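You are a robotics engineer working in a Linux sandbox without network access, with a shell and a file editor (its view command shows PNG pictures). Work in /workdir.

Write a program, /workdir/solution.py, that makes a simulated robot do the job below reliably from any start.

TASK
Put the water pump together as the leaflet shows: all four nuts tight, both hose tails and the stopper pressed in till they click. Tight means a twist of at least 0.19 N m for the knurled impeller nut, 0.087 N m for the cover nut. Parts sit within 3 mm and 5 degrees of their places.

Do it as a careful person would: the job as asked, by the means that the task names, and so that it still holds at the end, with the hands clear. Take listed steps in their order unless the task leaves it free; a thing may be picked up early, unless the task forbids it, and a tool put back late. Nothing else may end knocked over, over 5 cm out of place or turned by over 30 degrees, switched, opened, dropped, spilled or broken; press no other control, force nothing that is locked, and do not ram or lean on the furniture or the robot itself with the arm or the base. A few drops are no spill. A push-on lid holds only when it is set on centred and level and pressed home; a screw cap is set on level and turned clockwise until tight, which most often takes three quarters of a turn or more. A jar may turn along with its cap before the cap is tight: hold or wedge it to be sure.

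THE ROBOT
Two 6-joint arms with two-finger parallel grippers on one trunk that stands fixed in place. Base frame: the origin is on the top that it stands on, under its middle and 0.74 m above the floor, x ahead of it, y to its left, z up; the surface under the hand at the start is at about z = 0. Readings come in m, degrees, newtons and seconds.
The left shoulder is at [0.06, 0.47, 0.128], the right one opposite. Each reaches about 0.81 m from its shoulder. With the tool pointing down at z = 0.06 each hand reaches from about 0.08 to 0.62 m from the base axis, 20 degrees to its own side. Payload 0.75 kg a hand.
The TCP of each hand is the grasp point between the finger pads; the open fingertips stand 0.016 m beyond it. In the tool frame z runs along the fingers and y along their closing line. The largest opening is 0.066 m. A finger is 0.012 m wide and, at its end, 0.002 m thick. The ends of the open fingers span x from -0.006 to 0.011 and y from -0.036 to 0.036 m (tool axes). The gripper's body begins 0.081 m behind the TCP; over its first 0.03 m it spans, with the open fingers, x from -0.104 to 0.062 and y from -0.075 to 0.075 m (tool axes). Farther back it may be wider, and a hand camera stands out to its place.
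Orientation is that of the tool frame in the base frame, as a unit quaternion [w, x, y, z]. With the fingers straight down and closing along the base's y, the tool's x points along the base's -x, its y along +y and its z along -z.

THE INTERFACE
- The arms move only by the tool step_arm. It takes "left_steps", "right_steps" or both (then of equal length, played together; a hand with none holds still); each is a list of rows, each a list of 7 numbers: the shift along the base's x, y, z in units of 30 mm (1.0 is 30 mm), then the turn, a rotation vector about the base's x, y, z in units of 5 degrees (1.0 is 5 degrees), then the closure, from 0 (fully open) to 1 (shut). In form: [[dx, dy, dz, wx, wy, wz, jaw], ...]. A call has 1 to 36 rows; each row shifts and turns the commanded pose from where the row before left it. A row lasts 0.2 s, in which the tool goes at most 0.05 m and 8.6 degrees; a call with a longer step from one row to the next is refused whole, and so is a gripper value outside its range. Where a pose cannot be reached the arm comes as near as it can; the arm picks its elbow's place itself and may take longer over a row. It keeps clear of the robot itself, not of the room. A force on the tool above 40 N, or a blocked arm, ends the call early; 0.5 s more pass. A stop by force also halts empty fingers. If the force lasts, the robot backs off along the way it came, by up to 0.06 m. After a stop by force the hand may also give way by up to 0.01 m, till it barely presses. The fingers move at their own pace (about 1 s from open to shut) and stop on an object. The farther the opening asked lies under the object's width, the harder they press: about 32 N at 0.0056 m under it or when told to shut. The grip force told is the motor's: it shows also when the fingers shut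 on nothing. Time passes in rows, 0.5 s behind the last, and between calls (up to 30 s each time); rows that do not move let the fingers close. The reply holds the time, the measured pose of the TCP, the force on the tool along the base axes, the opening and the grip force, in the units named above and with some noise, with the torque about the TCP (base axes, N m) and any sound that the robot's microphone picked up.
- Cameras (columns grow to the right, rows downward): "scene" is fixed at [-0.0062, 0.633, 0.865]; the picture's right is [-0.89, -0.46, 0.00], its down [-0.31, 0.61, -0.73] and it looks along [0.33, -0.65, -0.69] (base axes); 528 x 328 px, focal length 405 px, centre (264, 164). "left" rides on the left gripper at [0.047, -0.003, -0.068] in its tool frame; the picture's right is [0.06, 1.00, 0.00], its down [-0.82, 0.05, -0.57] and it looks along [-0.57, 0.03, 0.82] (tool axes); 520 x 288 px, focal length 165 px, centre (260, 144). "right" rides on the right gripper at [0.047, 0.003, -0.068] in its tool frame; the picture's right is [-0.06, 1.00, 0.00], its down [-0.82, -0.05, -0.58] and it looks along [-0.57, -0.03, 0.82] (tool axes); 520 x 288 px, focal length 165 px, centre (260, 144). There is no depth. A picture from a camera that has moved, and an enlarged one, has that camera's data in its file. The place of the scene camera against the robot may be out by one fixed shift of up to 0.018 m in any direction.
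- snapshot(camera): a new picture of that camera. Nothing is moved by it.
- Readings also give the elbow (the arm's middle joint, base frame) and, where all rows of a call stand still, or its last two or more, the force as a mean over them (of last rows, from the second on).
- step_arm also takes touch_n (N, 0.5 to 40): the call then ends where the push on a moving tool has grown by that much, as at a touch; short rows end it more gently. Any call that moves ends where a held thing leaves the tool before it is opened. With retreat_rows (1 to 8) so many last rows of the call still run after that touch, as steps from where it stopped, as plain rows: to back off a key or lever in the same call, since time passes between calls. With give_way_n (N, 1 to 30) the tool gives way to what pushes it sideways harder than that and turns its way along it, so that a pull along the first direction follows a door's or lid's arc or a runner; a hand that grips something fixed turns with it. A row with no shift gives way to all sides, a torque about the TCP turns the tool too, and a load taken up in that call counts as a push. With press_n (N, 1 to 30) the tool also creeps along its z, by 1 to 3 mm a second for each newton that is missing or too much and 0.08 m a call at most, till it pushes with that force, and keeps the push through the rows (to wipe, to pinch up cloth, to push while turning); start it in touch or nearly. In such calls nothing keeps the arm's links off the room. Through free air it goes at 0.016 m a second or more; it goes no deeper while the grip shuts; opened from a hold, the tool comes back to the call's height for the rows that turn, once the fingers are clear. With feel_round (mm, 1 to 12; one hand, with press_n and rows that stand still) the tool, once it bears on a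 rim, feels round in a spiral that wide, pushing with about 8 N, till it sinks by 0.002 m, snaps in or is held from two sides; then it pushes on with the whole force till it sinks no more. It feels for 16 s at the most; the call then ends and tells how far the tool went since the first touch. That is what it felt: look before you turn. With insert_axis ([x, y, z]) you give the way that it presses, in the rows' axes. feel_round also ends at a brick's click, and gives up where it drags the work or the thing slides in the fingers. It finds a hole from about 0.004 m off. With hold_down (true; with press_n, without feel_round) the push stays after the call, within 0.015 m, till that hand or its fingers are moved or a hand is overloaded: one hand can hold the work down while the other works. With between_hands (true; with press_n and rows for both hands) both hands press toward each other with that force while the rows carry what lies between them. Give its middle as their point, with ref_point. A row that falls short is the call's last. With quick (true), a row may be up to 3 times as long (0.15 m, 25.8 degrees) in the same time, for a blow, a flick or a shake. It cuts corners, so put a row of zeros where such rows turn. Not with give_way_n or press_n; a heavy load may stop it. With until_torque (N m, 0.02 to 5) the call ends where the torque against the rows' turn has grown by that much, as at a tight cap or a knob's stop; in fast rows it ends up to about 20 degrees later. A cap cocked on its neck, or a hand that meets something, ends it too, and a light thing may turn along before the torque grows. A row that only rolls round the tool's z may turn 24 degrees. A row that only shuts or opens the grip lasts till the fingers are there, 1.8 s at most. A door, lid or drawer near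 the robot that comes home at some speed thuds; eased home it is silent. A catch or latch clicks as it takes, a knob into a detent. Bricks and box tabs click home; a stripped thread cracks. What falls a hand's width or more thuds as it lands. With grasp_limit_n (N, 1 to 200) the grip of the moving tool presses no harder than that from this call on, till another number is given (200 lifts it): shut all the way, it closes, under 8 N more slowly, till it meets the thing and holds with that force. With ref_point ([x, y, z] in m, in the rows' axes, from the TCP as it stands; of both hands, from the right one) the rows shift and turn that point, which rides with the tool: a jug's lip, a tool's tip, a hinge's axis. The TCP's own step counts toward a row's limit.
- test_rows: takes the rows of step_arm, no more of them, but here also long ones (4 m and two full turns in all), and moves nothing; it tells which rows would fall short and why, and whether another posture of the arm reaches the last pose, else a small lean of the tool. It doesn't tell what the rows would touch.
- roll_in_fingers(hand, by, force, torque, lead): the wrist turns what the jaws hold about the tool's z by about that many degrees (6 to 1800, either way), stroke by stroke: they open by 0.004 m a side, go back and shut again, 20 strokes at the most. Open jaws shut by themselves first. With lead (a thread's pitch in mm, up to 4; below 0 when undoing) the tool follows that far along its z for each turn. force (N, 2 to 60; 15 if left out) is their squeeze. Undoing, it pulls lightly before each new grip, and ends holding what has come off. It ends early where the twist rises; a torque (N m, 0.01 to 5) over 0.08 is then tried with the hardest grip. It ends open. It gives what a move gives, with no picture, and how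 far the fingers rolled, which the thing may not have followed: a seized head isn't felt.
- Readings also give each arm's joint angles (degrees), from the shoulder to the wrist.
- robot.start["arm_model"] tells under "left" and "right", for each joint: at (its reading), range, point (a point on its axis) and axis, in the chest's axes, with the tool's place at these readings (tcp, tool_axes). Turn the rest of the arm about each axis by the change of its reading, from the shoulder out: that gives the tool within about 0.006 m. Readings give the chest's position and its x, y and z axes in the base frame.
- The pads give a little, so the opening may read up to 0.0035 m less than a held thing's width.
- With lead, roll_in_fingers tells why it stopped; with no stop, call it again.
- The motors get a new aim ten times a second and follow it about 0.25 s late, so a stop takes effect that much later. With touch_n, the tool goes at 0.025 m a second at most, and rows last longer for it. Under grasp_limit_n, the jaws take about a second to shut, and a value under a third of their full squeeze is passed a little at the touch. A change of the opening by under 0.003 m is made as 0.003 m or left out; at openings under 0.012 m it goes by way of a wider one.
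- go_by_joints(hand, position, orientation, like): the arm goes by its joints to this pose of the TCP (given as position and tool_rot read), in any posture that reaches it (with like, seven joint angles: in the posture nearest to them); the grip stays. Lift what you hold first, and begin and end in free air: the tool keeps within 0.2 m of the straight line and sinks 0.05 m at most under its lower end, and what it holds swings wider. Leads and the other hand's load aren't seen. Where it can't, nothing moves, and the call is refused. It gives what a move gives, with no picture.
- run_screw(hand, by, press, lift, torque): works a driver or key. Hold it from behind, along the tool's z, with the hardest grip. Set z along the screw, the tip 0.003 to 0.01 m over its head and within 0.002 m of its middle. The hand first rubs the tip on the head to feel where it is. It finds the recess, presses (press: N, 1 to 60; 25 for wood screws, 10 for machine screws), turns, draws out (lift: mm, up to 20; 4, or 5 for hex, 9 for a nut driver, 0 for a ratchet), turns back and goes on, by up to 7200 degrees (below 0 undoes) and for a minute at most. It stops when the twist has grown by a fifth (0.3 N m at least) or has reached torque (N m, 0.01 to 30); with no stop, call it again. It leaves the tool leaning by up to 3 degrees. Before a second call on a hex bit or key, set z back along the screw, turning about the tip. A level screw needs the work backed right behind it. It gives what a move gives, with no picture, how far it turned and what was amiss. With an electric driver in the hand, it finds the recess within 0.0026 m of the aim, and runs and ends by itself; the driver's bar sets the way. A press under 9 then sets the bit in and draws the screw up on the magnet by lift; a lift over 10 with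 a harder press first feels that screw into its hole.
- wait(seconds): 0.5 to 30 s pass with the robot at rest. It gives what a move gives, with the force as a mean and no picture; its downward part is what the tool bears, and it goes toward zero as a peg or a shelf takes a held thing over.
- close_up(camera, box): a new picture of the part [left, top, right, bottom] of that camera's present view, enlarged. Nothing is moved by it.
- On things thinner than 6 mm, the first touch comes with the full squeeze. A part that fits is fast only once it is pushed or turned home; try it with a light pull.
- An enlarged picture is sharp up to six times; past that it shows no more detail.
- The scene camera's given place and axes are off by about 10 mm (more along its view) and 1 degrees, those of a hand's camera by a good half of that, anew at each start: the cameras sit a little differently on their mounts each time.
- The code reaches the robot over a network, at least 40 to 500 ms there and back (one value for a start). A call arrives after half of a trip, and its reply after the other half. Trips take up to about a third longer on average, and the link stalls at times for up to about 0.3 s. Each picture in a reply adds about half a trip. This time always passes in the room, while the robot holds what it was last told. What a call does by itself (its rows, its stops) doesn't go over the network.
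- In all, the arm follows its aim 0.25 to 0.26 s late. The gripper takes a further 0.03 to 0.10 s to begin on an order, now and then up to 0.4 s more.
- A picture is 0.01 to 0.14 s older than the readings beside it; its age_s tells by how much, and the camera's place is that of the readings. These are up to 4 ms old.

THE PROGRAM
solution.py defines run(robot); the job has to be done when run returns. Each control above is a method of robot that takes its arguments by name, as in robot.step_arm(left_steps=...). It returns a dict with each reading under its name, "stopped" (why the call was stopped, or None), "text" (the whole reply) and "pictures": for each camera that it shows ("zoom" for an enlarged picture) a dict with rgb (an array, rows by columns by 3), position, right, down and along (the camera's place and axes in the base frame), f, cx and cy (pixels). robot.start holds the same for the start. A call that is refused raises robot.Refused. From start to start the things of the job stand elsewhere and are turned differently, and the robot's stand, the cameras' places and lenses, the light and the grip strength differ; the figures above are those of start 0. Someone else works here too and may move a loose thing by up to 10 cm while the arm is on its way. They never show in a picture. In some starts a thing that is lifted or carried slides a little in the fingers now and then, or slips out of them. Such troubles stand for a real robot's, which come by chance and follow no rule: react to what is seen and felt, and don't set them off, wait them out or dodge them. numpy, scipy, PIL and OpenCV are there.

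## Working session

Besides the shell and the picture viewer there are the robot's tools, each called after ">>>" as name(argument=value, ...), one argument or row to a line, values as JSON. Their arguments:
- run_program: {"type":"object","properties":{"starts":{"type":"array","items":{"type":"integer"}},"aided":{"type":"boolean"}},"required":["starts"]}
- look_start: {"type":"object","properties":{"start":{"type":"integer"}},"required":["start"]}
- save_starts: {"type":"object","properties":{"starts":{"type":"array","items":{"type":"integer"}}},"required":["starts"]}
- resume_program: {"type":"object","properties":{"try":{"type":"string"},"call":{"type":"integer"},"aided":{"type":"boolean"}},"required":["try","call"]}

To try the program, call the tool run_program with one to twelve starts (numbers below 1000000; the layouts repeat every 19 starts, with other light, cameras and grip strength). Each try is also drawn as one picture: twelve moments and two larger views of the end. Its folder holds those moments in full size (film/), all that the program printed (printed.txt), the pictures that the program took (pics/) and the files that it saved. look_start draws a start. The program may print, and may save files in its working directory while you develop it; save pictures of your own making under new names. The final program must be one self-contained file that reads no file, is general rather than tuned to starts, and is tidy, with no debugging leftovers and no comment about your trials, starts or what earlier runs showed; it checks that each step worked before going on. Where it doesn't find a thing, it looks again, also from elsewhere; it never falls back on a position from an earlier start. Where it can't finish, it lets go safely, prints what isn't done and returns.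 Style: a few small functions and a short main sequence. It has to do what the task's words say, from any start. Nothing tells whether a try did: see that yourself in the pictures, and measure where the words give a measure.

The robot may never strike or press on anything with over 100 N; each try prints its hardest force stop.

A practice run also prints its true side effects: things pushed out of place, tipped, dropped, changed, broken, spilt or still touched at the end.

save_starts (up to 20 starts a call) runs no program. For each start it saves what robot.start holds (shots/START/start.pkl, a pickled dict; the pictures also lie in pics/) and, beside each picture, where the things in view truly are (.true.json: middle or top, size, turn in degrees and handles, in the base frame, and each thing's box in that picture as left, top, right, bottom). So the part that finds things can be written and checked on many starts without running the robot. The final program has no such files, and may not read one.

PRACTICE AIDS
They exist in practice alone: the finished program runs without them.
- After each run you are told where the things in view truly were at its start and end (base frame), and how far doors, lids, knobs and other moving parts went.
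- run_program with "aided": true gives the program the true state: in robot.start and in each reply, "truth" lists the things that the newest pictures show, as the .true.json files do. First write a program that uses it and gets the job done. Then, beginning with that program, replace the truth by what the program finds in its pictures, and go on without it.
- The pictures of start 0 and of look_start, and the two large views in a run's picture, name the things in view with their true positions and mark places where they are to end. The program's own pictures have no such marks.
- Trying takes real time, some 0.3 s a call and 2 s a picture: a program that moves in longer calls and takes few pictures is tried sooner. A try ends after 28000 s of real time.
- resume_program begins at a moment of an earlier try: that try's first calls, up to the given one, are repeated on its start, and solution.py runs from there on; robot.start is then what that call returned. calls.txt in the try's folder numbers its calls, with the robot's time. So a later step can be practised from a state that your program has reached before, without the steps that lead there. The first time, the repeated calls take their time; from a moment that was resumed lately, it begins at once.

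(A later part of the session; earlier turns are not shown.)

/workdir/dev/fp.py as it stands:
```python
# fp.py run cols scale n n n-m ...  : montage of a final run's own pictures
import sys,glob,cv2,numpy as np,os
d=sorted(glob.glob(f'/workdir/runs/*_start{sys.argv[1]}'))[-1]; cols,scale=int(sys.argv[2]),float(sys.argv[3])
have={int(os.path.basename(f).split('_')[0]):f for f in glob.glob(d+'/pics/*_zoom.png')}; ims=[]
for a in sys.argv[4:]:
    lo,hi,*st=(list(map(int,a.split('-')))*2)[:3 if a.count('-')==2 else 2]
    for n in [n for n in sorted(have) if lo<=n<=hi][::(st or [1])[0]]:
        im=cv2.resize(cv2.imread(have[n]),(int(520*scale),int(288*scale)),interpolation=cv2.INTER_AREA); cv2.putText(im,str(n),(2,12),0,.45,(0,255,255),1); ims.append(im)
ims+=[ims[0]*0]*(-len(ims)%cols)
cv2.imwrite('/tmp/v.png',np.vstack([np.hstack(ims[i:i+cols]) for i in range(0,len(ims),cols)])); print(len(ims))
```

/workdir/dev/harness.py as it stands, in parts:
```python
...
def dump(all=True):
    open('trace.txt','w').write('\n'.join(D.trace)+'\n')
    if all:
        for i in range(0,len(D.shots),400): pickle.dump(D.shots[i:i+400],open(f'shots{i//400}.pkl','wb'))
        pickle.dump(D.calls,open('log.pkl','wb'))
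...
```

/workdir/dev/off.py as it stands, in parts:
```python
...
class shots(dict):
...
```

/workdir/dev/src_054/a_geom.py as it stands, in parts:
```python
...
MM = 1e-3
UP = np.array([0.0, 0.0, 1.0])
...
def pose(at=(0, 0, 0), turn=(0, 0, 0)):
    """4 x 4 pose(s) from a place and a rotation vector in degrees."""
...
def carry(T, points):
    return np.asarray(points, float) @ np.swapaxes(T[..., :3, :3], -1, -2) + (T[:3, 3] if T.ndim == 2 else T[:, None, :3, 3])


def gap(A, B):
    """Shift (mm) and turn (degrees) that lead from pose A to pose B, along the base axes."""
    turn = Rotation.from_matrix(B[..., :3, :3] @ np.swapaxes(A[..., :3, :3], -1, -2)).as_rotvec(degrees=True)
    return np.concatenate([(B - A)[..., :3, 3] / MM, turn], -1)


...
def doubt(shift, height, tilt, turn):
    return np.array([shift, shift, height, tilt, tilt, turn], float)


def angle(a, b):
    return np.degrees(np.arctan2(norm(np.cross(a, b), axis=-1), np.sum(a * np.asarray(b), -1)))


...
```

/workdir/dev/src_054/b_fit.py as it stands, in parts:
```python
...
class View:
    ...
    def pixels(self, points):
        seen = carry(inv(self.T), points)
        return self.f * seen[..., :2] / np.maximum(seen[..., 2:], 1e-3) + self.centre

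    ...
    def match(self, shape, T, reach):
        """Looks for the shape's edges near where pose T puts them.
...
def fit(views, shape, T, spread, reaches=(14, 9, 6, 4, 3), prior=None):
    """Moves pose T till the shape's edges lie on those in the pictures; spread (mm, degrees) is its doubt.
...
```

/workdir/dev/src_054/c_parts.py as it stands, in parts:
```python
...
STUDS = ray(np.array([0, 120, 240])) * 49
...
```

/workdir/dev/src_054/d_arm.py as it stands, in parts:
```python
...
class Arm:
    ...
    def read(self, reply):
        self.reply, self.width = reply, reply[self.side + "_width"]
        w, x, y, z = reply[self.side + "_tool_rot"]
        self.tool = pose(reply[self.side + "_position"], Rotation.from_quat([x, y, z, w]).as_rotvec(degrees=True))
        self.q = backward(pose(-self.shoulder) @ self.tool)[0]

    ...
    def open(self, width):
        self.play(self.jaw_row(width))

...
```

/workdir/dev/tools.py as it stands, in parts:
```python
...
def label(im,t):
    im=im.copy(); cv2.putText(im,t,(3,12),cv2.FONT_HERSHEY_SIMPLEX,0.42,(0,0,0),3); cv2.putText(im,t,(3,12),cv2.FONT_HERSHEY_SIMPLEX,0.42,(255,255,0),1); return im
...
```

View /tmp/v.png

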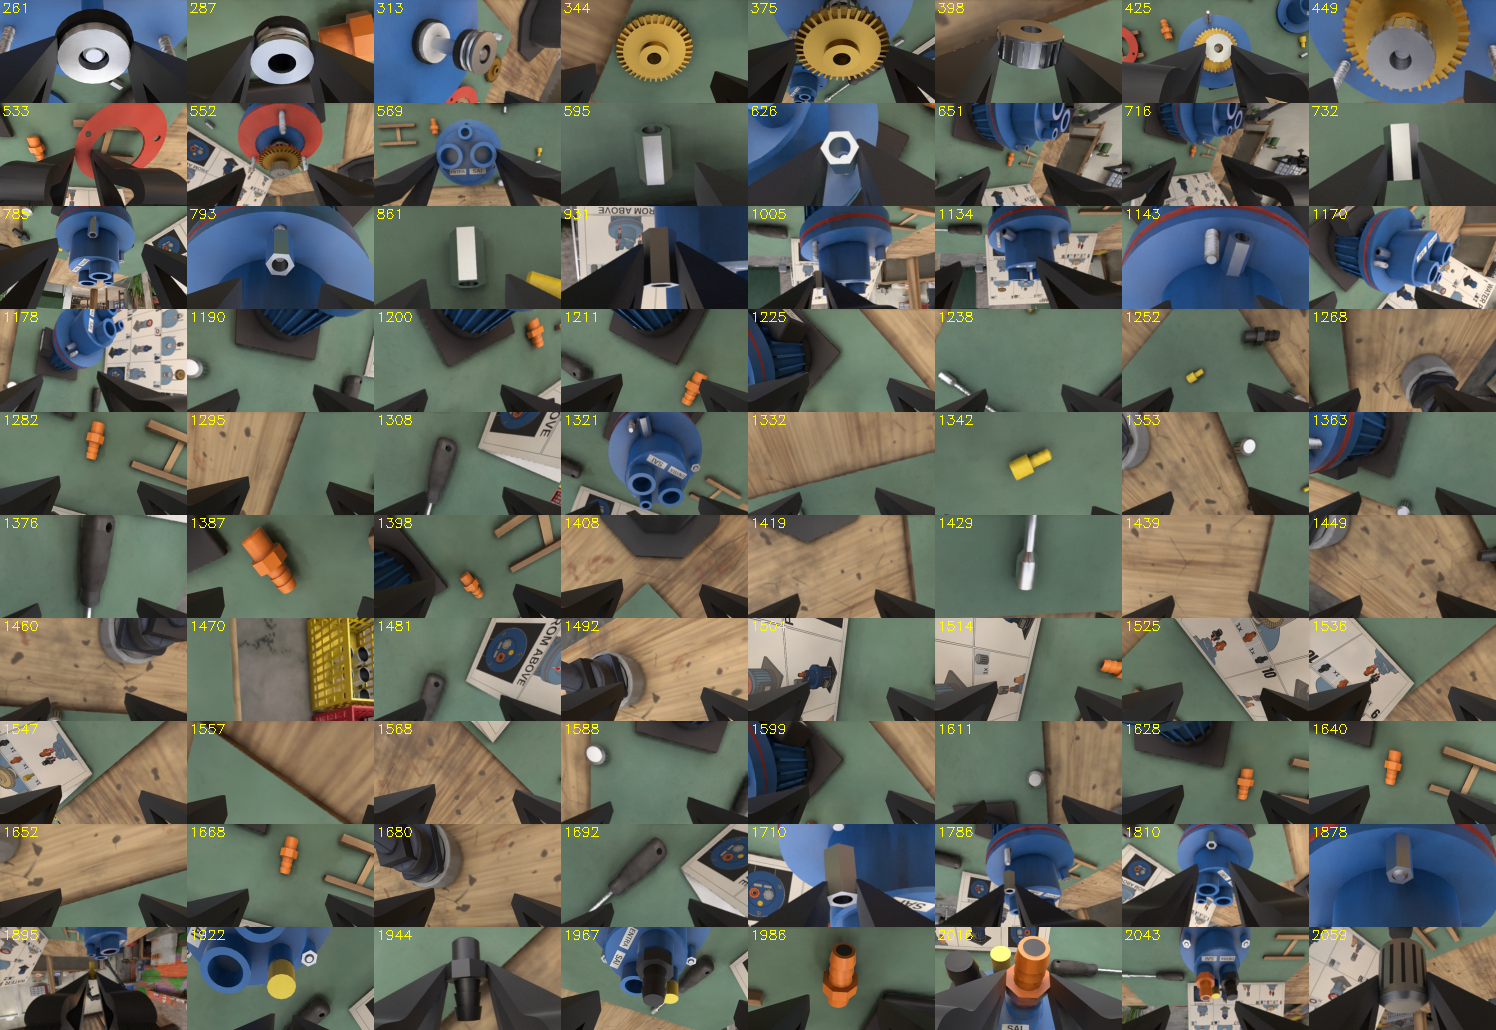

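```bash
cd /workdir && cat > /tmp/t5.py <<'E'
exec(open('/workdir/dev/off.py').read())
ims=[]
for run,n in (('217',807),('217',1138),('217',808),('217',809)):
    v=shots(run)[n]; (k,(T,s)),=v.rec['fits'].items(); sh=globals()[k]
    place,px,across,w=v.match(sh,T,3); p0=v.pixels(carry(T,place)); hit=w*np.exp(-(((px-p0)*across).sum(1)/1.2)**2)
    c=np.clip(p0.mean(0)[0]-130,0,260).astype(int); im=cv2.resize((np.sqrt(v.rgb[:,c:c+260]/255.)*255).astype(np.uint8),None,fx=2.6,fy=2.6,interpolation=cv2.INTER_CUBIC)
    for p,h in zip((p0+.5-[c,0])*2.6-.5,hit): cv2.circle(im,tuple(int(round(x)) for x in p),2,(0,0,255) if h>.5 else (255,0,0),-1)
    ims.append(label(im,f'{run} {n} {s:.2f}')); print(carry(inv(v.T)@T,sh.middle)*1e3,v.f,v.centre)
cv2.imwrite('/tmp/v.png',np.vstack([np.hstack(ims[:2]),np.hstack(ims[2:])[:560]])[...,::-1])
E
OMP_NUM_THREADS=1 python3 /tmp/t5.py
```

```text
[ -2.56 -19.   106.18] 861.7 [280.4 298. ]
[ -2.54 -18.82 106.37] 987.4 [283.5 317.5]
[ 42.47 -30.09 134.38] 244.3 [182.3 198.4]
[ 40.36 -49.33 139.11] 264.1 [182.5 230.6]
```

View /tmp/v.png

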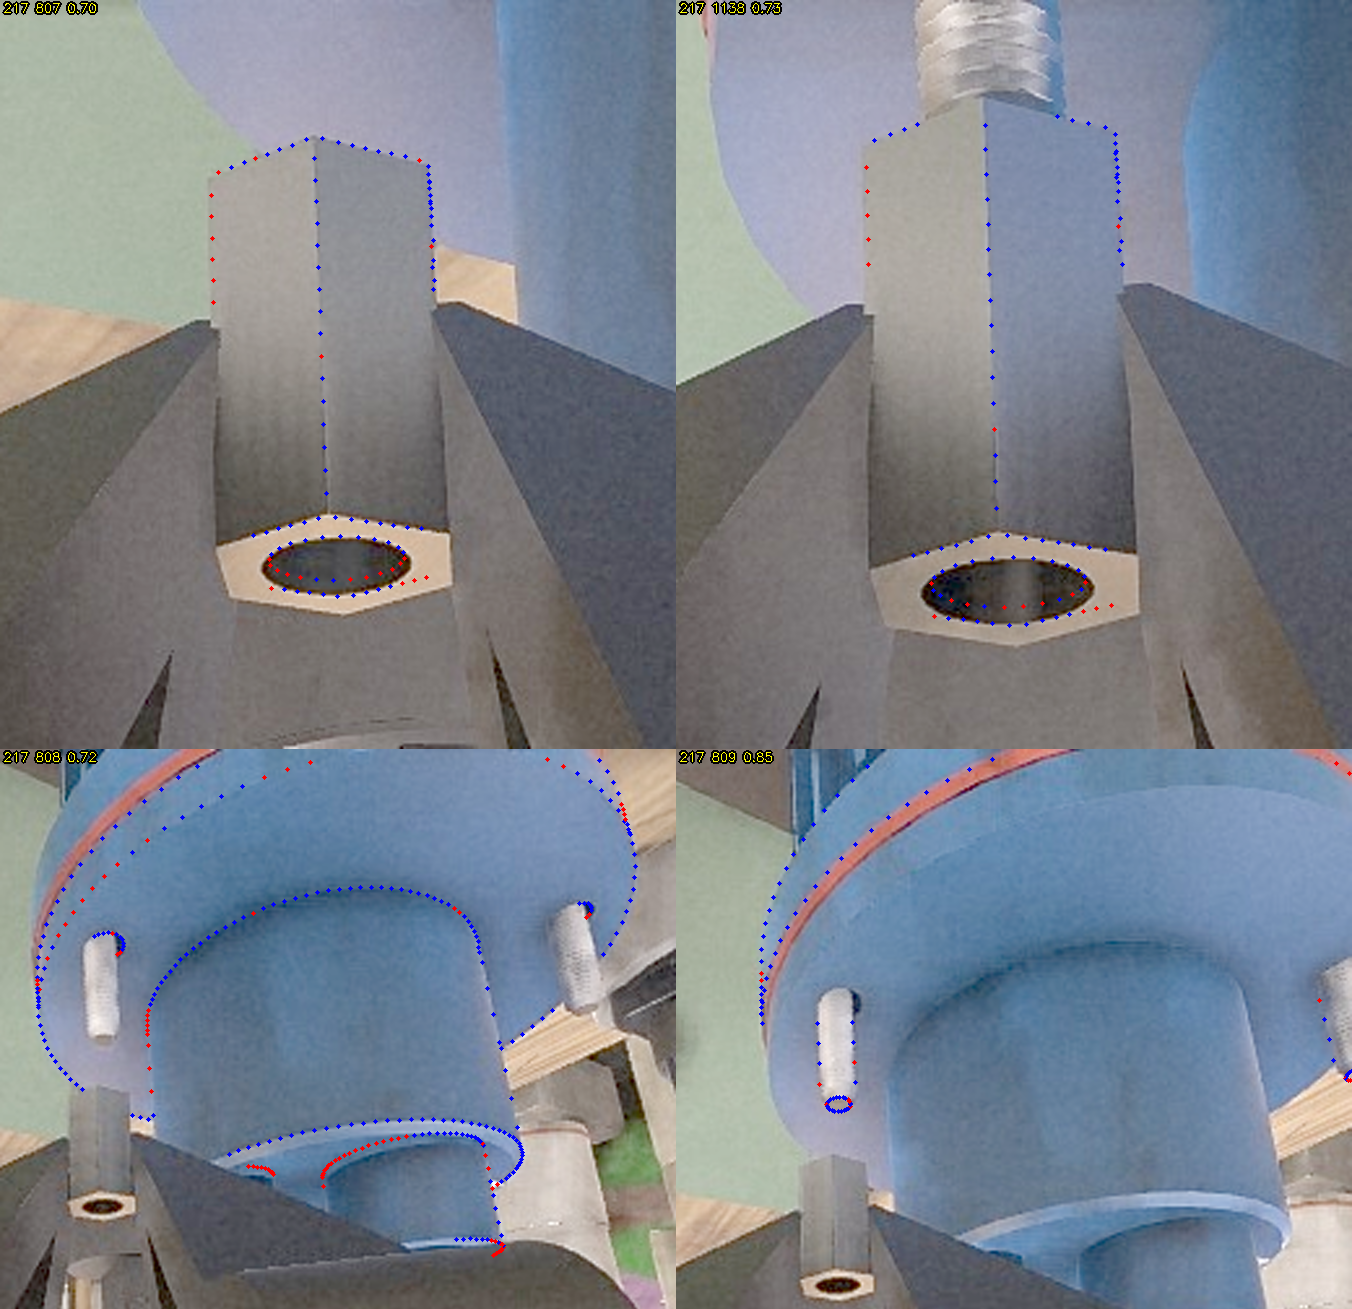

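```bash
cd /workdir && cat > /tmp/t6.py <<'E'
import re,sys
exec(open('/workdir/dev/off.py').read())
def refine(v,sh,T,s,spread,prior):
    for _ in range(2):
        m=carry(T,sh.middle); way=(m-v.T[:3,3])/norm(m-v.T[:3,3]); ax=np.cross(way,T[:3,2]); ax/=norm(ax)
        T,s=max([(T,s)]+[fit([v],sh,pose(m+d*MM*way,a*ax)@pose(-m)@T,spread,reaches=(6,4,3),prior=prior) for d in(-3,0,3) for a in(-5,0,5)],key=itemgetter(1))
    return T,s
def job(d):
    run=d.split('/')[-1]; out=[]
    try: tr=open(d+'/trace.txt').read().splitlines(); S=shots(run)
    except: return out
    n=0; last=None; lu=False
    for l in tr:
        w=l.split()
        if len(w)<3: continue
        if w[1]=='put_on': n=0
        if w[1]=='line_up': lu=True
        if w[1]=='sight' and lu and int(w[0]) in S: last=int(w[0]); lu=False
        if w[1]=='probe' and last:
            n+=1
            if ' True ' not in l: continue
            a,b=[np.array(x.split(),float) for x in re.findall(r'\[([^\]]*)\]',l)[:2]]
            v=S[last]; (k,(T,s)),=v.rec['fits'].items(); sh=globals()[k]; way=v.T[:3,2]; u=way[:2]/norm(way[:2])
            T2,s2=refine(v,sh,T,s,doubt(3,2,5,3),T); g=gap(T,T2)
            out.append((k,int(angle(way,-UP)),n,s,s2,b[:2]@u,g[:2]@u,norm(g[3:5]),run[-3:],last))
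    return out
if __name__=='__main__':
    from multiprocessing import Pool
    R_=sum(Pool(2).map(job,sorted(glob.glob('/workdir/runs/05[23]_*')+glob.glob('/workdir/runs/04[89]_*'))),[]); pickle.dump(R_,open('/tmp/r6.pkl','wb'))
    for r in sorted(R_):
        if (abs(r[6])>.7 or r[2]>4): print(r[0],r[1],'n',r[2],'%.2f>%.2f end %.1f change %.1f tilt %.1f'%r[3:8],*r[8:])
    for k in sorted({r[0] for r in R_}):
        for lo,hi in((0,55),(55,180)):
            A=np.array([r[3:8] for r in R_ if r[0]==k and lo<=r[1]<hi])
            if len(A): print(k,lo,len(A),'share %.2f>%.2f'%tuple(A[:,:2].mean(0)),'end %.2f+-%.2f -> %.2f+-%.2f'%(A[:,2].mean(),A[:,2].std(),(A[:,2]+A[:,3]).mean(),(A[:,2]+A[:,3]).std()))
E
OMP_NUM_THREADS=1 python3 /tmp/t6.py
```

```text
BLACK_TAIL 79 n 2 0.57>0.67 end -0.0 change 1.1 tilt 1.2 t97 1359
GASKET 35 n 6 0.61>0.89 end 0.3 change -0.1 tilt 1.7 120 776
MOTOR 34 n 1 0.88>0.89 end -0.0 change 1.0 tilt 1.7 t95 591
NUT 9 n 5 0.83>0.83 end 1.1 change 0.0 tilt 0.0 t98 796
NUT 9 n 6 0.41>0.43 end 0.7 change -0.2 tilt 0.5 t84 904
NUT 76 n 25 0.70>0.89 end 3.2 change -2.4 tilt 4.3 217 1073
NUT 79 n 5 0.90>0.90 end 2.1 change 0.0 tilt 0.0 101 739
NUT 93 n 7 0.88>0.88 end 2.5 change 0.0 tilt 0.0 246 902
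NUT 94 n 6 0.88>0.88 end 2.8 change 0.0 tilt 0.0 t84 1092
NUT 96 n 5 0.82>0.82 end 2.0 change 0.0 tilt 0.0 105 721
SEAL 21 n 1 0.66>0.67 end 0.2 change -0.9 tilt 3.3 111 262
STOPPER 95 n 1 0.67>0.74 end 0.7 change 2.1 tilt 3.8 115 971
STOPPER 95 n 1 0.82>0.83 end 1.1 change 1.2 tilt 3.5 107 912
STOPPER 99 n 16 0.72>0.87 end 0.4 change -0.4 tilt 1.1 t99 1289
STRAINER 94 n 6 0.88>0.88 end 3.1 change 0.0 tilt 0.0 230 1316
BLACK_TAIL 0 23 share 0.66>0.66 end 0.36+-0.29 -> 0.36+-0.28
BLACK_TAIL 55 22 share 0.70>0.72 end -0.04+-0.46 -> 0.01+-0.52
GASKET 0 46 share 0.91>0.91 end 0.06+-0.49 -> 0.05+-0.49
GASKET 55 2 share 0.91>0.91 end 0.85+-0.28 -> 0.85+-0.28
IMPELLER 0 35 share 0.60>0.60 end -0.15+-0.52 -> -0.15+-0.51
IMPELLER 55 11 share 0.66>0.67 end 0.53+-0.67 -> 0.53+-0.67
KNURLED 0 40 share 0.79>0.79 end -0.58+-0.47 -> -0.56+-0.53
KNURLED 55 6 share 0.88>0.88 end -0.96+-0.27 -> -0.95+-0.28
MOTOR 0 43 share 0.83>0.84 end 0.14+-0.49 -> 0.11+-0.48
MOTOR 55 3 share 0.85>0.87 end -0.21+-0.38 -> -0.20+-0.32
NUT 0 90 share 0.78>0.78 end 0.31+-0.37 -> 0.31+-0.36
NUT 55 45 share 0.89>0.89 end 1.13+-0.66 -> 1.08+-0.59
ORANGE_TAIL 0 24 share 0.75>0.75 end 0.19+-0.29 -> 0.20+-0.28
ORANGE_TAIL 55 21 share 0.78>0.78 end -0.06+-0.40 -> -0.05+-0.41
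RING 0 43 share 0.74>0.74 end 0.11+-0.72 -> 0.11+-0.72
RING 55 4 share 0.73>0.73 end -0.22+-0.42 -> -0.21+-0.42
SEAL 0 40 share 0.77>0.77 end 0.13+-0.70 -> 0.11+-0.72
SEAL 55 6 share 0.73>0.74 end -0.38+-0.84 -> -0.38+-0.83
STOPPER 0 20 share 0.90>0.90 end 0.42+-0.25 -> 0.41+-0.25
STOPPER 55 25 share 0.79>0.81 end 0.29+-0.44 -> 0.42+-0.73
STRAINER 0 21 share 0.81>0.81 end 0.28+-0.99 -> 0.28+-0.99
STRAINER 55 24 share 0.84>0.84 end 0.49+-0.93 -> 0.49+-0.93
```

```bash
cd /workdir && W=130 dev/tr 246 840 930 | grep -E "sight|probe" | tail -15; echo; W=130 dev/tr 105 715 790 | grep -E "sight|probe" | head -9;  echo; W=130 dev/tr 101 737 800 | grep -E "sight|probe" | head -9; python3 dev/fp.py 303 4 0.7 870-1143
```

```text
 841 sight r cover nut 3 24 0.90 [0.6 0.2 -0.1 0.1 0.5] true[-7 1 1] tilt 179/0
 842 sight r cover 24 0.72 [0.8 0 -0.1 0.2 -0.2] true[-6 2 0] tilt 0/0
 843 sight r motor 16 0.56 [-1.1 -0.9 -0.1 0 0] 
 855 probe r cover nut 3 [-0.5 -0.1 0] False [0.9 2.1 -0.9 -1 -0.5] F[-2 -9.8 5.3]
 863 probe r cover nut 3 [-1.5 -0.2 0] False [-0.2 1.2 -0.7 -1.1 -0.6] F[-2.7 -8.4 5.5]
 872 probe r cover nut 3 [0.8 0 0] False [1.5 1.6 -1.1 -1.1 -0.5] F[-1 -8.1 5.2]
 887 probe r cover nut 3 [1.2 0.2 0] False [1.9 2 -1.1 -0.8 -0.4] F[-1.5 -5.1 6.3]
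 897 probe r cover nut 3 [-2.4 -0.5 0] False [-1.8 0.6 -1 -1.2 -0.6] F[-1.4 -4.1 7]
 902 sight r cover nut 3 24 0.88 [0 0.1 0 0.2 0.1] true[-7 2 1] tilt 180/0
 903 sight r cover 24 0.68 [0 0 0 0.1 -0.1] true[-6 2 0] tilt 0/0
 904 sight r motor 16 0.61 [0 -0.1 -0.1 0 0] 
 915 probe r cover nut 3 [0.5 0.1 0] False [1.7 1.1 -0.9 -1 -0.7] F[-1.3 -5.8 5.9]
 927 sight r cover nut 3 24 0.82 [-0.4 -0.1 0.2 0.7 -2.3] true[-6 1 0] tilt 178/2
 927 probe r cover nut 3 [0.7 0.5 0] True [2.4 0.8 -5.5 -1 -2.5] F[0.7 -5.7 1.2]

 717 sight l cover nut 2 24 0.81 [0.2 -0.4 0 -2.1 0.7] true[-3 -1 1] tilt 90/92
 721 sight l cover nut 2 24 0.82 [0.9 -0.2 -0.2 0.1 0.1] true[-6 -1 0] tilt 2/1
 722 sight l cover 24 0.83 [0.2 -0.6 -0.2 -0.4 -0.2] true[-4 -2 0] tilt 0/0
 723 sight l motor 16 0.59 [-1.2 0.5 0 0 0] 
 732 probe l cover nut 2 [-0.5 0.1 0] False [-0.1 -0.3 -1.3 1.3 -0.4] F[-1.5 6.9 7]
 746 probe l cover nut 2 [-1.4 0.4 0] False [-0.3 -1.9 -1.2 1 -0.5] F[-3.6 12.4 5.3]
 762 probe l cover nut 2 [0.5 -0.1 0] False [1.7 0.1 -1.3 1 -0.5] F[-3.3 9.5 6.4]
 781 probe l cover nut 2 [-2.1 0.6 0] False [-2.1 -1.5 -1.4 1.1 -0.2] F[-2.3 6.8 6.3]

 739 sight l cover nut 1 24 0.90 [0.1 -0.4 -0.1 -1.6 -0.4] true[-2 2 1] tilt 179/1
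 740 sight l cover 24 0.69 [-0.1 -1.1 0 0.1 -0.1] true[-2 1 0] tilt 0/0
 741 sight l motor 16 0.74 [0.6 0.6 -0.1 0 0] 
 760 probe l cover nut 1 [0.2 0.4 0] False [0.7 -1.4 -1 0.4 0.9] F[-0.5 -0.6 6.5]
 773 probe l cover nut 1 [0.5 1 0] False [1.2 -1.3 -1 -0.4 0.7] F[-7.9 8.4 7.7]
 789 probe l cover nut 1 [-0.1 -0.4 0] False [0.6 -1.7 -1 0.3 0.7] F[0.2 1.8 7.5]
20
```

View /tmp/v.png

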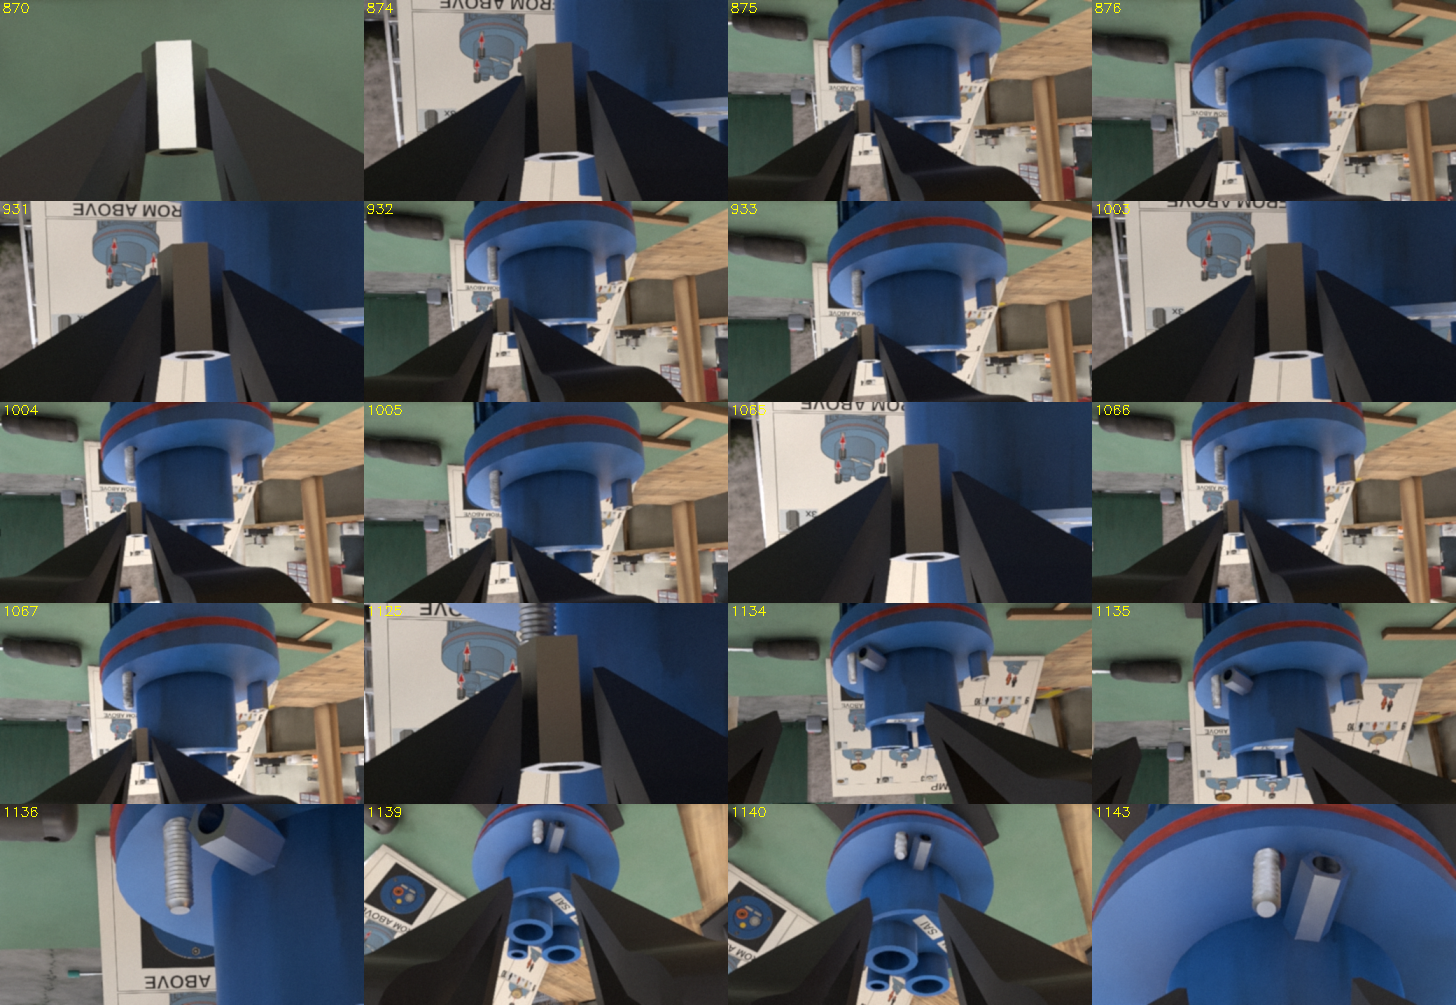

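```bash
cd /workdir && cat > /tmp/t7.py <<'E'
import re,sys
exec(open('/workdir/dev/off.py').read())
def job(d):
    run=d.split('/')[-1]; out=[]
    try: tr=open(d+'/trace.txt').read().splitlines(); S=shots(run)
    except: return out
    n=0; L={}
    for l in tr:
        w=l.split()
        if len(w)<3: continue
        if w[1]=='put_on': n=0; acc=np.zeros(2)
        if w[1]=='line_up': L={}
        if w[1]=='sight' and int(w[0]) in S:
            k=' '.join(w[3:5]) if w[4]=='nut' else w[3]
            L.setdefault(k,int(w[0]))
        if w[1]=='probe' and 'cover nut' in l:
            n+=1
            if ' True ' not in l or 'motor' not in L: continue
            a,b=[np.array(x.split(),float) for x in re.findall(r'\[([^\]]*)\]',l)[:2]]
            i=int(w[5])-1; c=S.get(L['cover']); Tc,sc=c['fits']['COVER']; Tm,sm=S.get(L['motor'])['fits']['MOTOR']
            way=c['T'][:3,2]; u=way[:2]/norm(way[:2]); U=np.array([u,[-u[1],u[0]]])
            dm=(carry(Tm,(STUDS[i]+30*UP)*MM)-carry(Tc,(STUDS[i]+27*UP)*MM))[:2]/MM
            out.append((int(angle(way,-UP)),i,n,sc,sm,*U@b[:2],*U@dm,run,L))
    return out
if __name__=='__main__':
    from multiprocessing import Pool
    R_=sum(Pool(2).map(job,sorted(glob.glob('/workdir/runs/05[23]_*')+glob.glob('/workdir/runs/04[89]_*'))),[]); pickle.dump(R_,open('/tmp/r7.pkl','wb'))
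    for r in sorted(R_,key=lambda r:r[5]):
        if r[0]>60 and (r[5]>1.2 or abs(r[7])>1): print(*r[:3],'sc %.2f sm %.2f end %.1f %.1f  motor-cover %.1f %.1f'%r[3:9],r[9][-3:],r[10]['motor'])
    for lo,hi in((0,60),(60,85),(85,180)):
        A=np.array([r[3:9] for r in R_ if lo<=r[0]<hi and r[4]>.55]); print(lo,len(A),'motor',A[:,2:4].mean(0),A[:,2:4].std(0),'cover',(A[:,2:4]+A[:,4:]).mean(0),(A[:,2:4]+A[:,4:]).std(0))
E
OMP_NUM_THREADS=1 python3 /tmp/t7.py
```

```text
79 0 1 sc 0.80 sm 0.68 end 0.5 -0.3  motor-cover -1.3 0.5 103 653
93 0 1 sc 0.82 sm 0.65 end 0.7 -0.2  motor-cover -1.5 0.6 224 605
94 1 1 sc 0.72 sm 0.72 end 0.7 0.3  motor-cover -1.8 -0.4 113 756
79 0 1 sc 0.74 sm 0.71 end 0.7 0.4  motor-cover -1.3 -0.6 218 625
92 0 1 sc 0.76 sm 0.59 end 0.8 -0.1  motor-cover -1.3 -0.1 216 583
79 2 1 sc 0.74 sm 0.80 end 1.2 -0.6  motor-cover 0.6 0.4 247 814
93 1 3 sc 0.64 sm 0.55 end 1.3 0.2  motor-cover 0.6 -0.0 246 725
79 2 3 sc 0.76 sm 0.70 end 1.3 0.5  motor-cover 1.0 -0.1 217 1445
78 2 3 sc 0.77 sm 0.63 end 1.3 -0.4  motor-cover 0.1 0.4 104 1202
80 2 3 sc 0.71 sm 0.62 end 1.4 0.5  motor-cover 0.5 -1.0 215 954
93 2 3 sc 0.79 sm 0.72 end 1.5 0.2  motor-cover -0.6 -0.8 120 1116
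93 2 3 sc 0.80 sm 0.69 end 1.6 -0.1  motor-cover -1.0 -0.4 113 877
94 2 3 sc 0.86 sm 0.69 end 1.9 0.5  motor-cover -0.3 0.7 102 1058
94 2 3 sc 0.82 sm 0.61 end 2.0 0.0  motor-cover -0.3 1.2 111 956
96 1 5 sc 0.83 sm 0.59 end 2.0 0.0  motor-cover -0.3 -0.6 105 723
79 0 5 sc 0.69 sm 0.74 end 2.1 0.2  motor-cover -1.7 0.5 101 741
92 1 3 sc 0.77 sm 0.59 end 2.3 0.1  motor-cover -1.1 -1.4 110 760
93 2 7 sc 0.68 sm 0.61 end 2.5 0.3  motor-cover -0.1 -0.3 246 904
94 2 6 sc 0.78 sm 0.60 end 2.8 0.1  motor-cover -1.9 -1.2 t84 1094
76 0 25 sc 0.76 sm 0.85 end 3.2 -0.1  motor-cover 0.6 -1.4 217 1075
0 88 motor [0.31 0.06] [0.37 0.44] cover [ 0.23 -0.06] [0.8  0.85]
60 27 motor [0.96 0.14] [0.59 0.41] cover [0.99 0.02] [1.02 0.85]
85 17 motor [ 1.42 -0.04] [0.69 0.37] cover [ 0.84 -0.47] [0.94 0.89]
```

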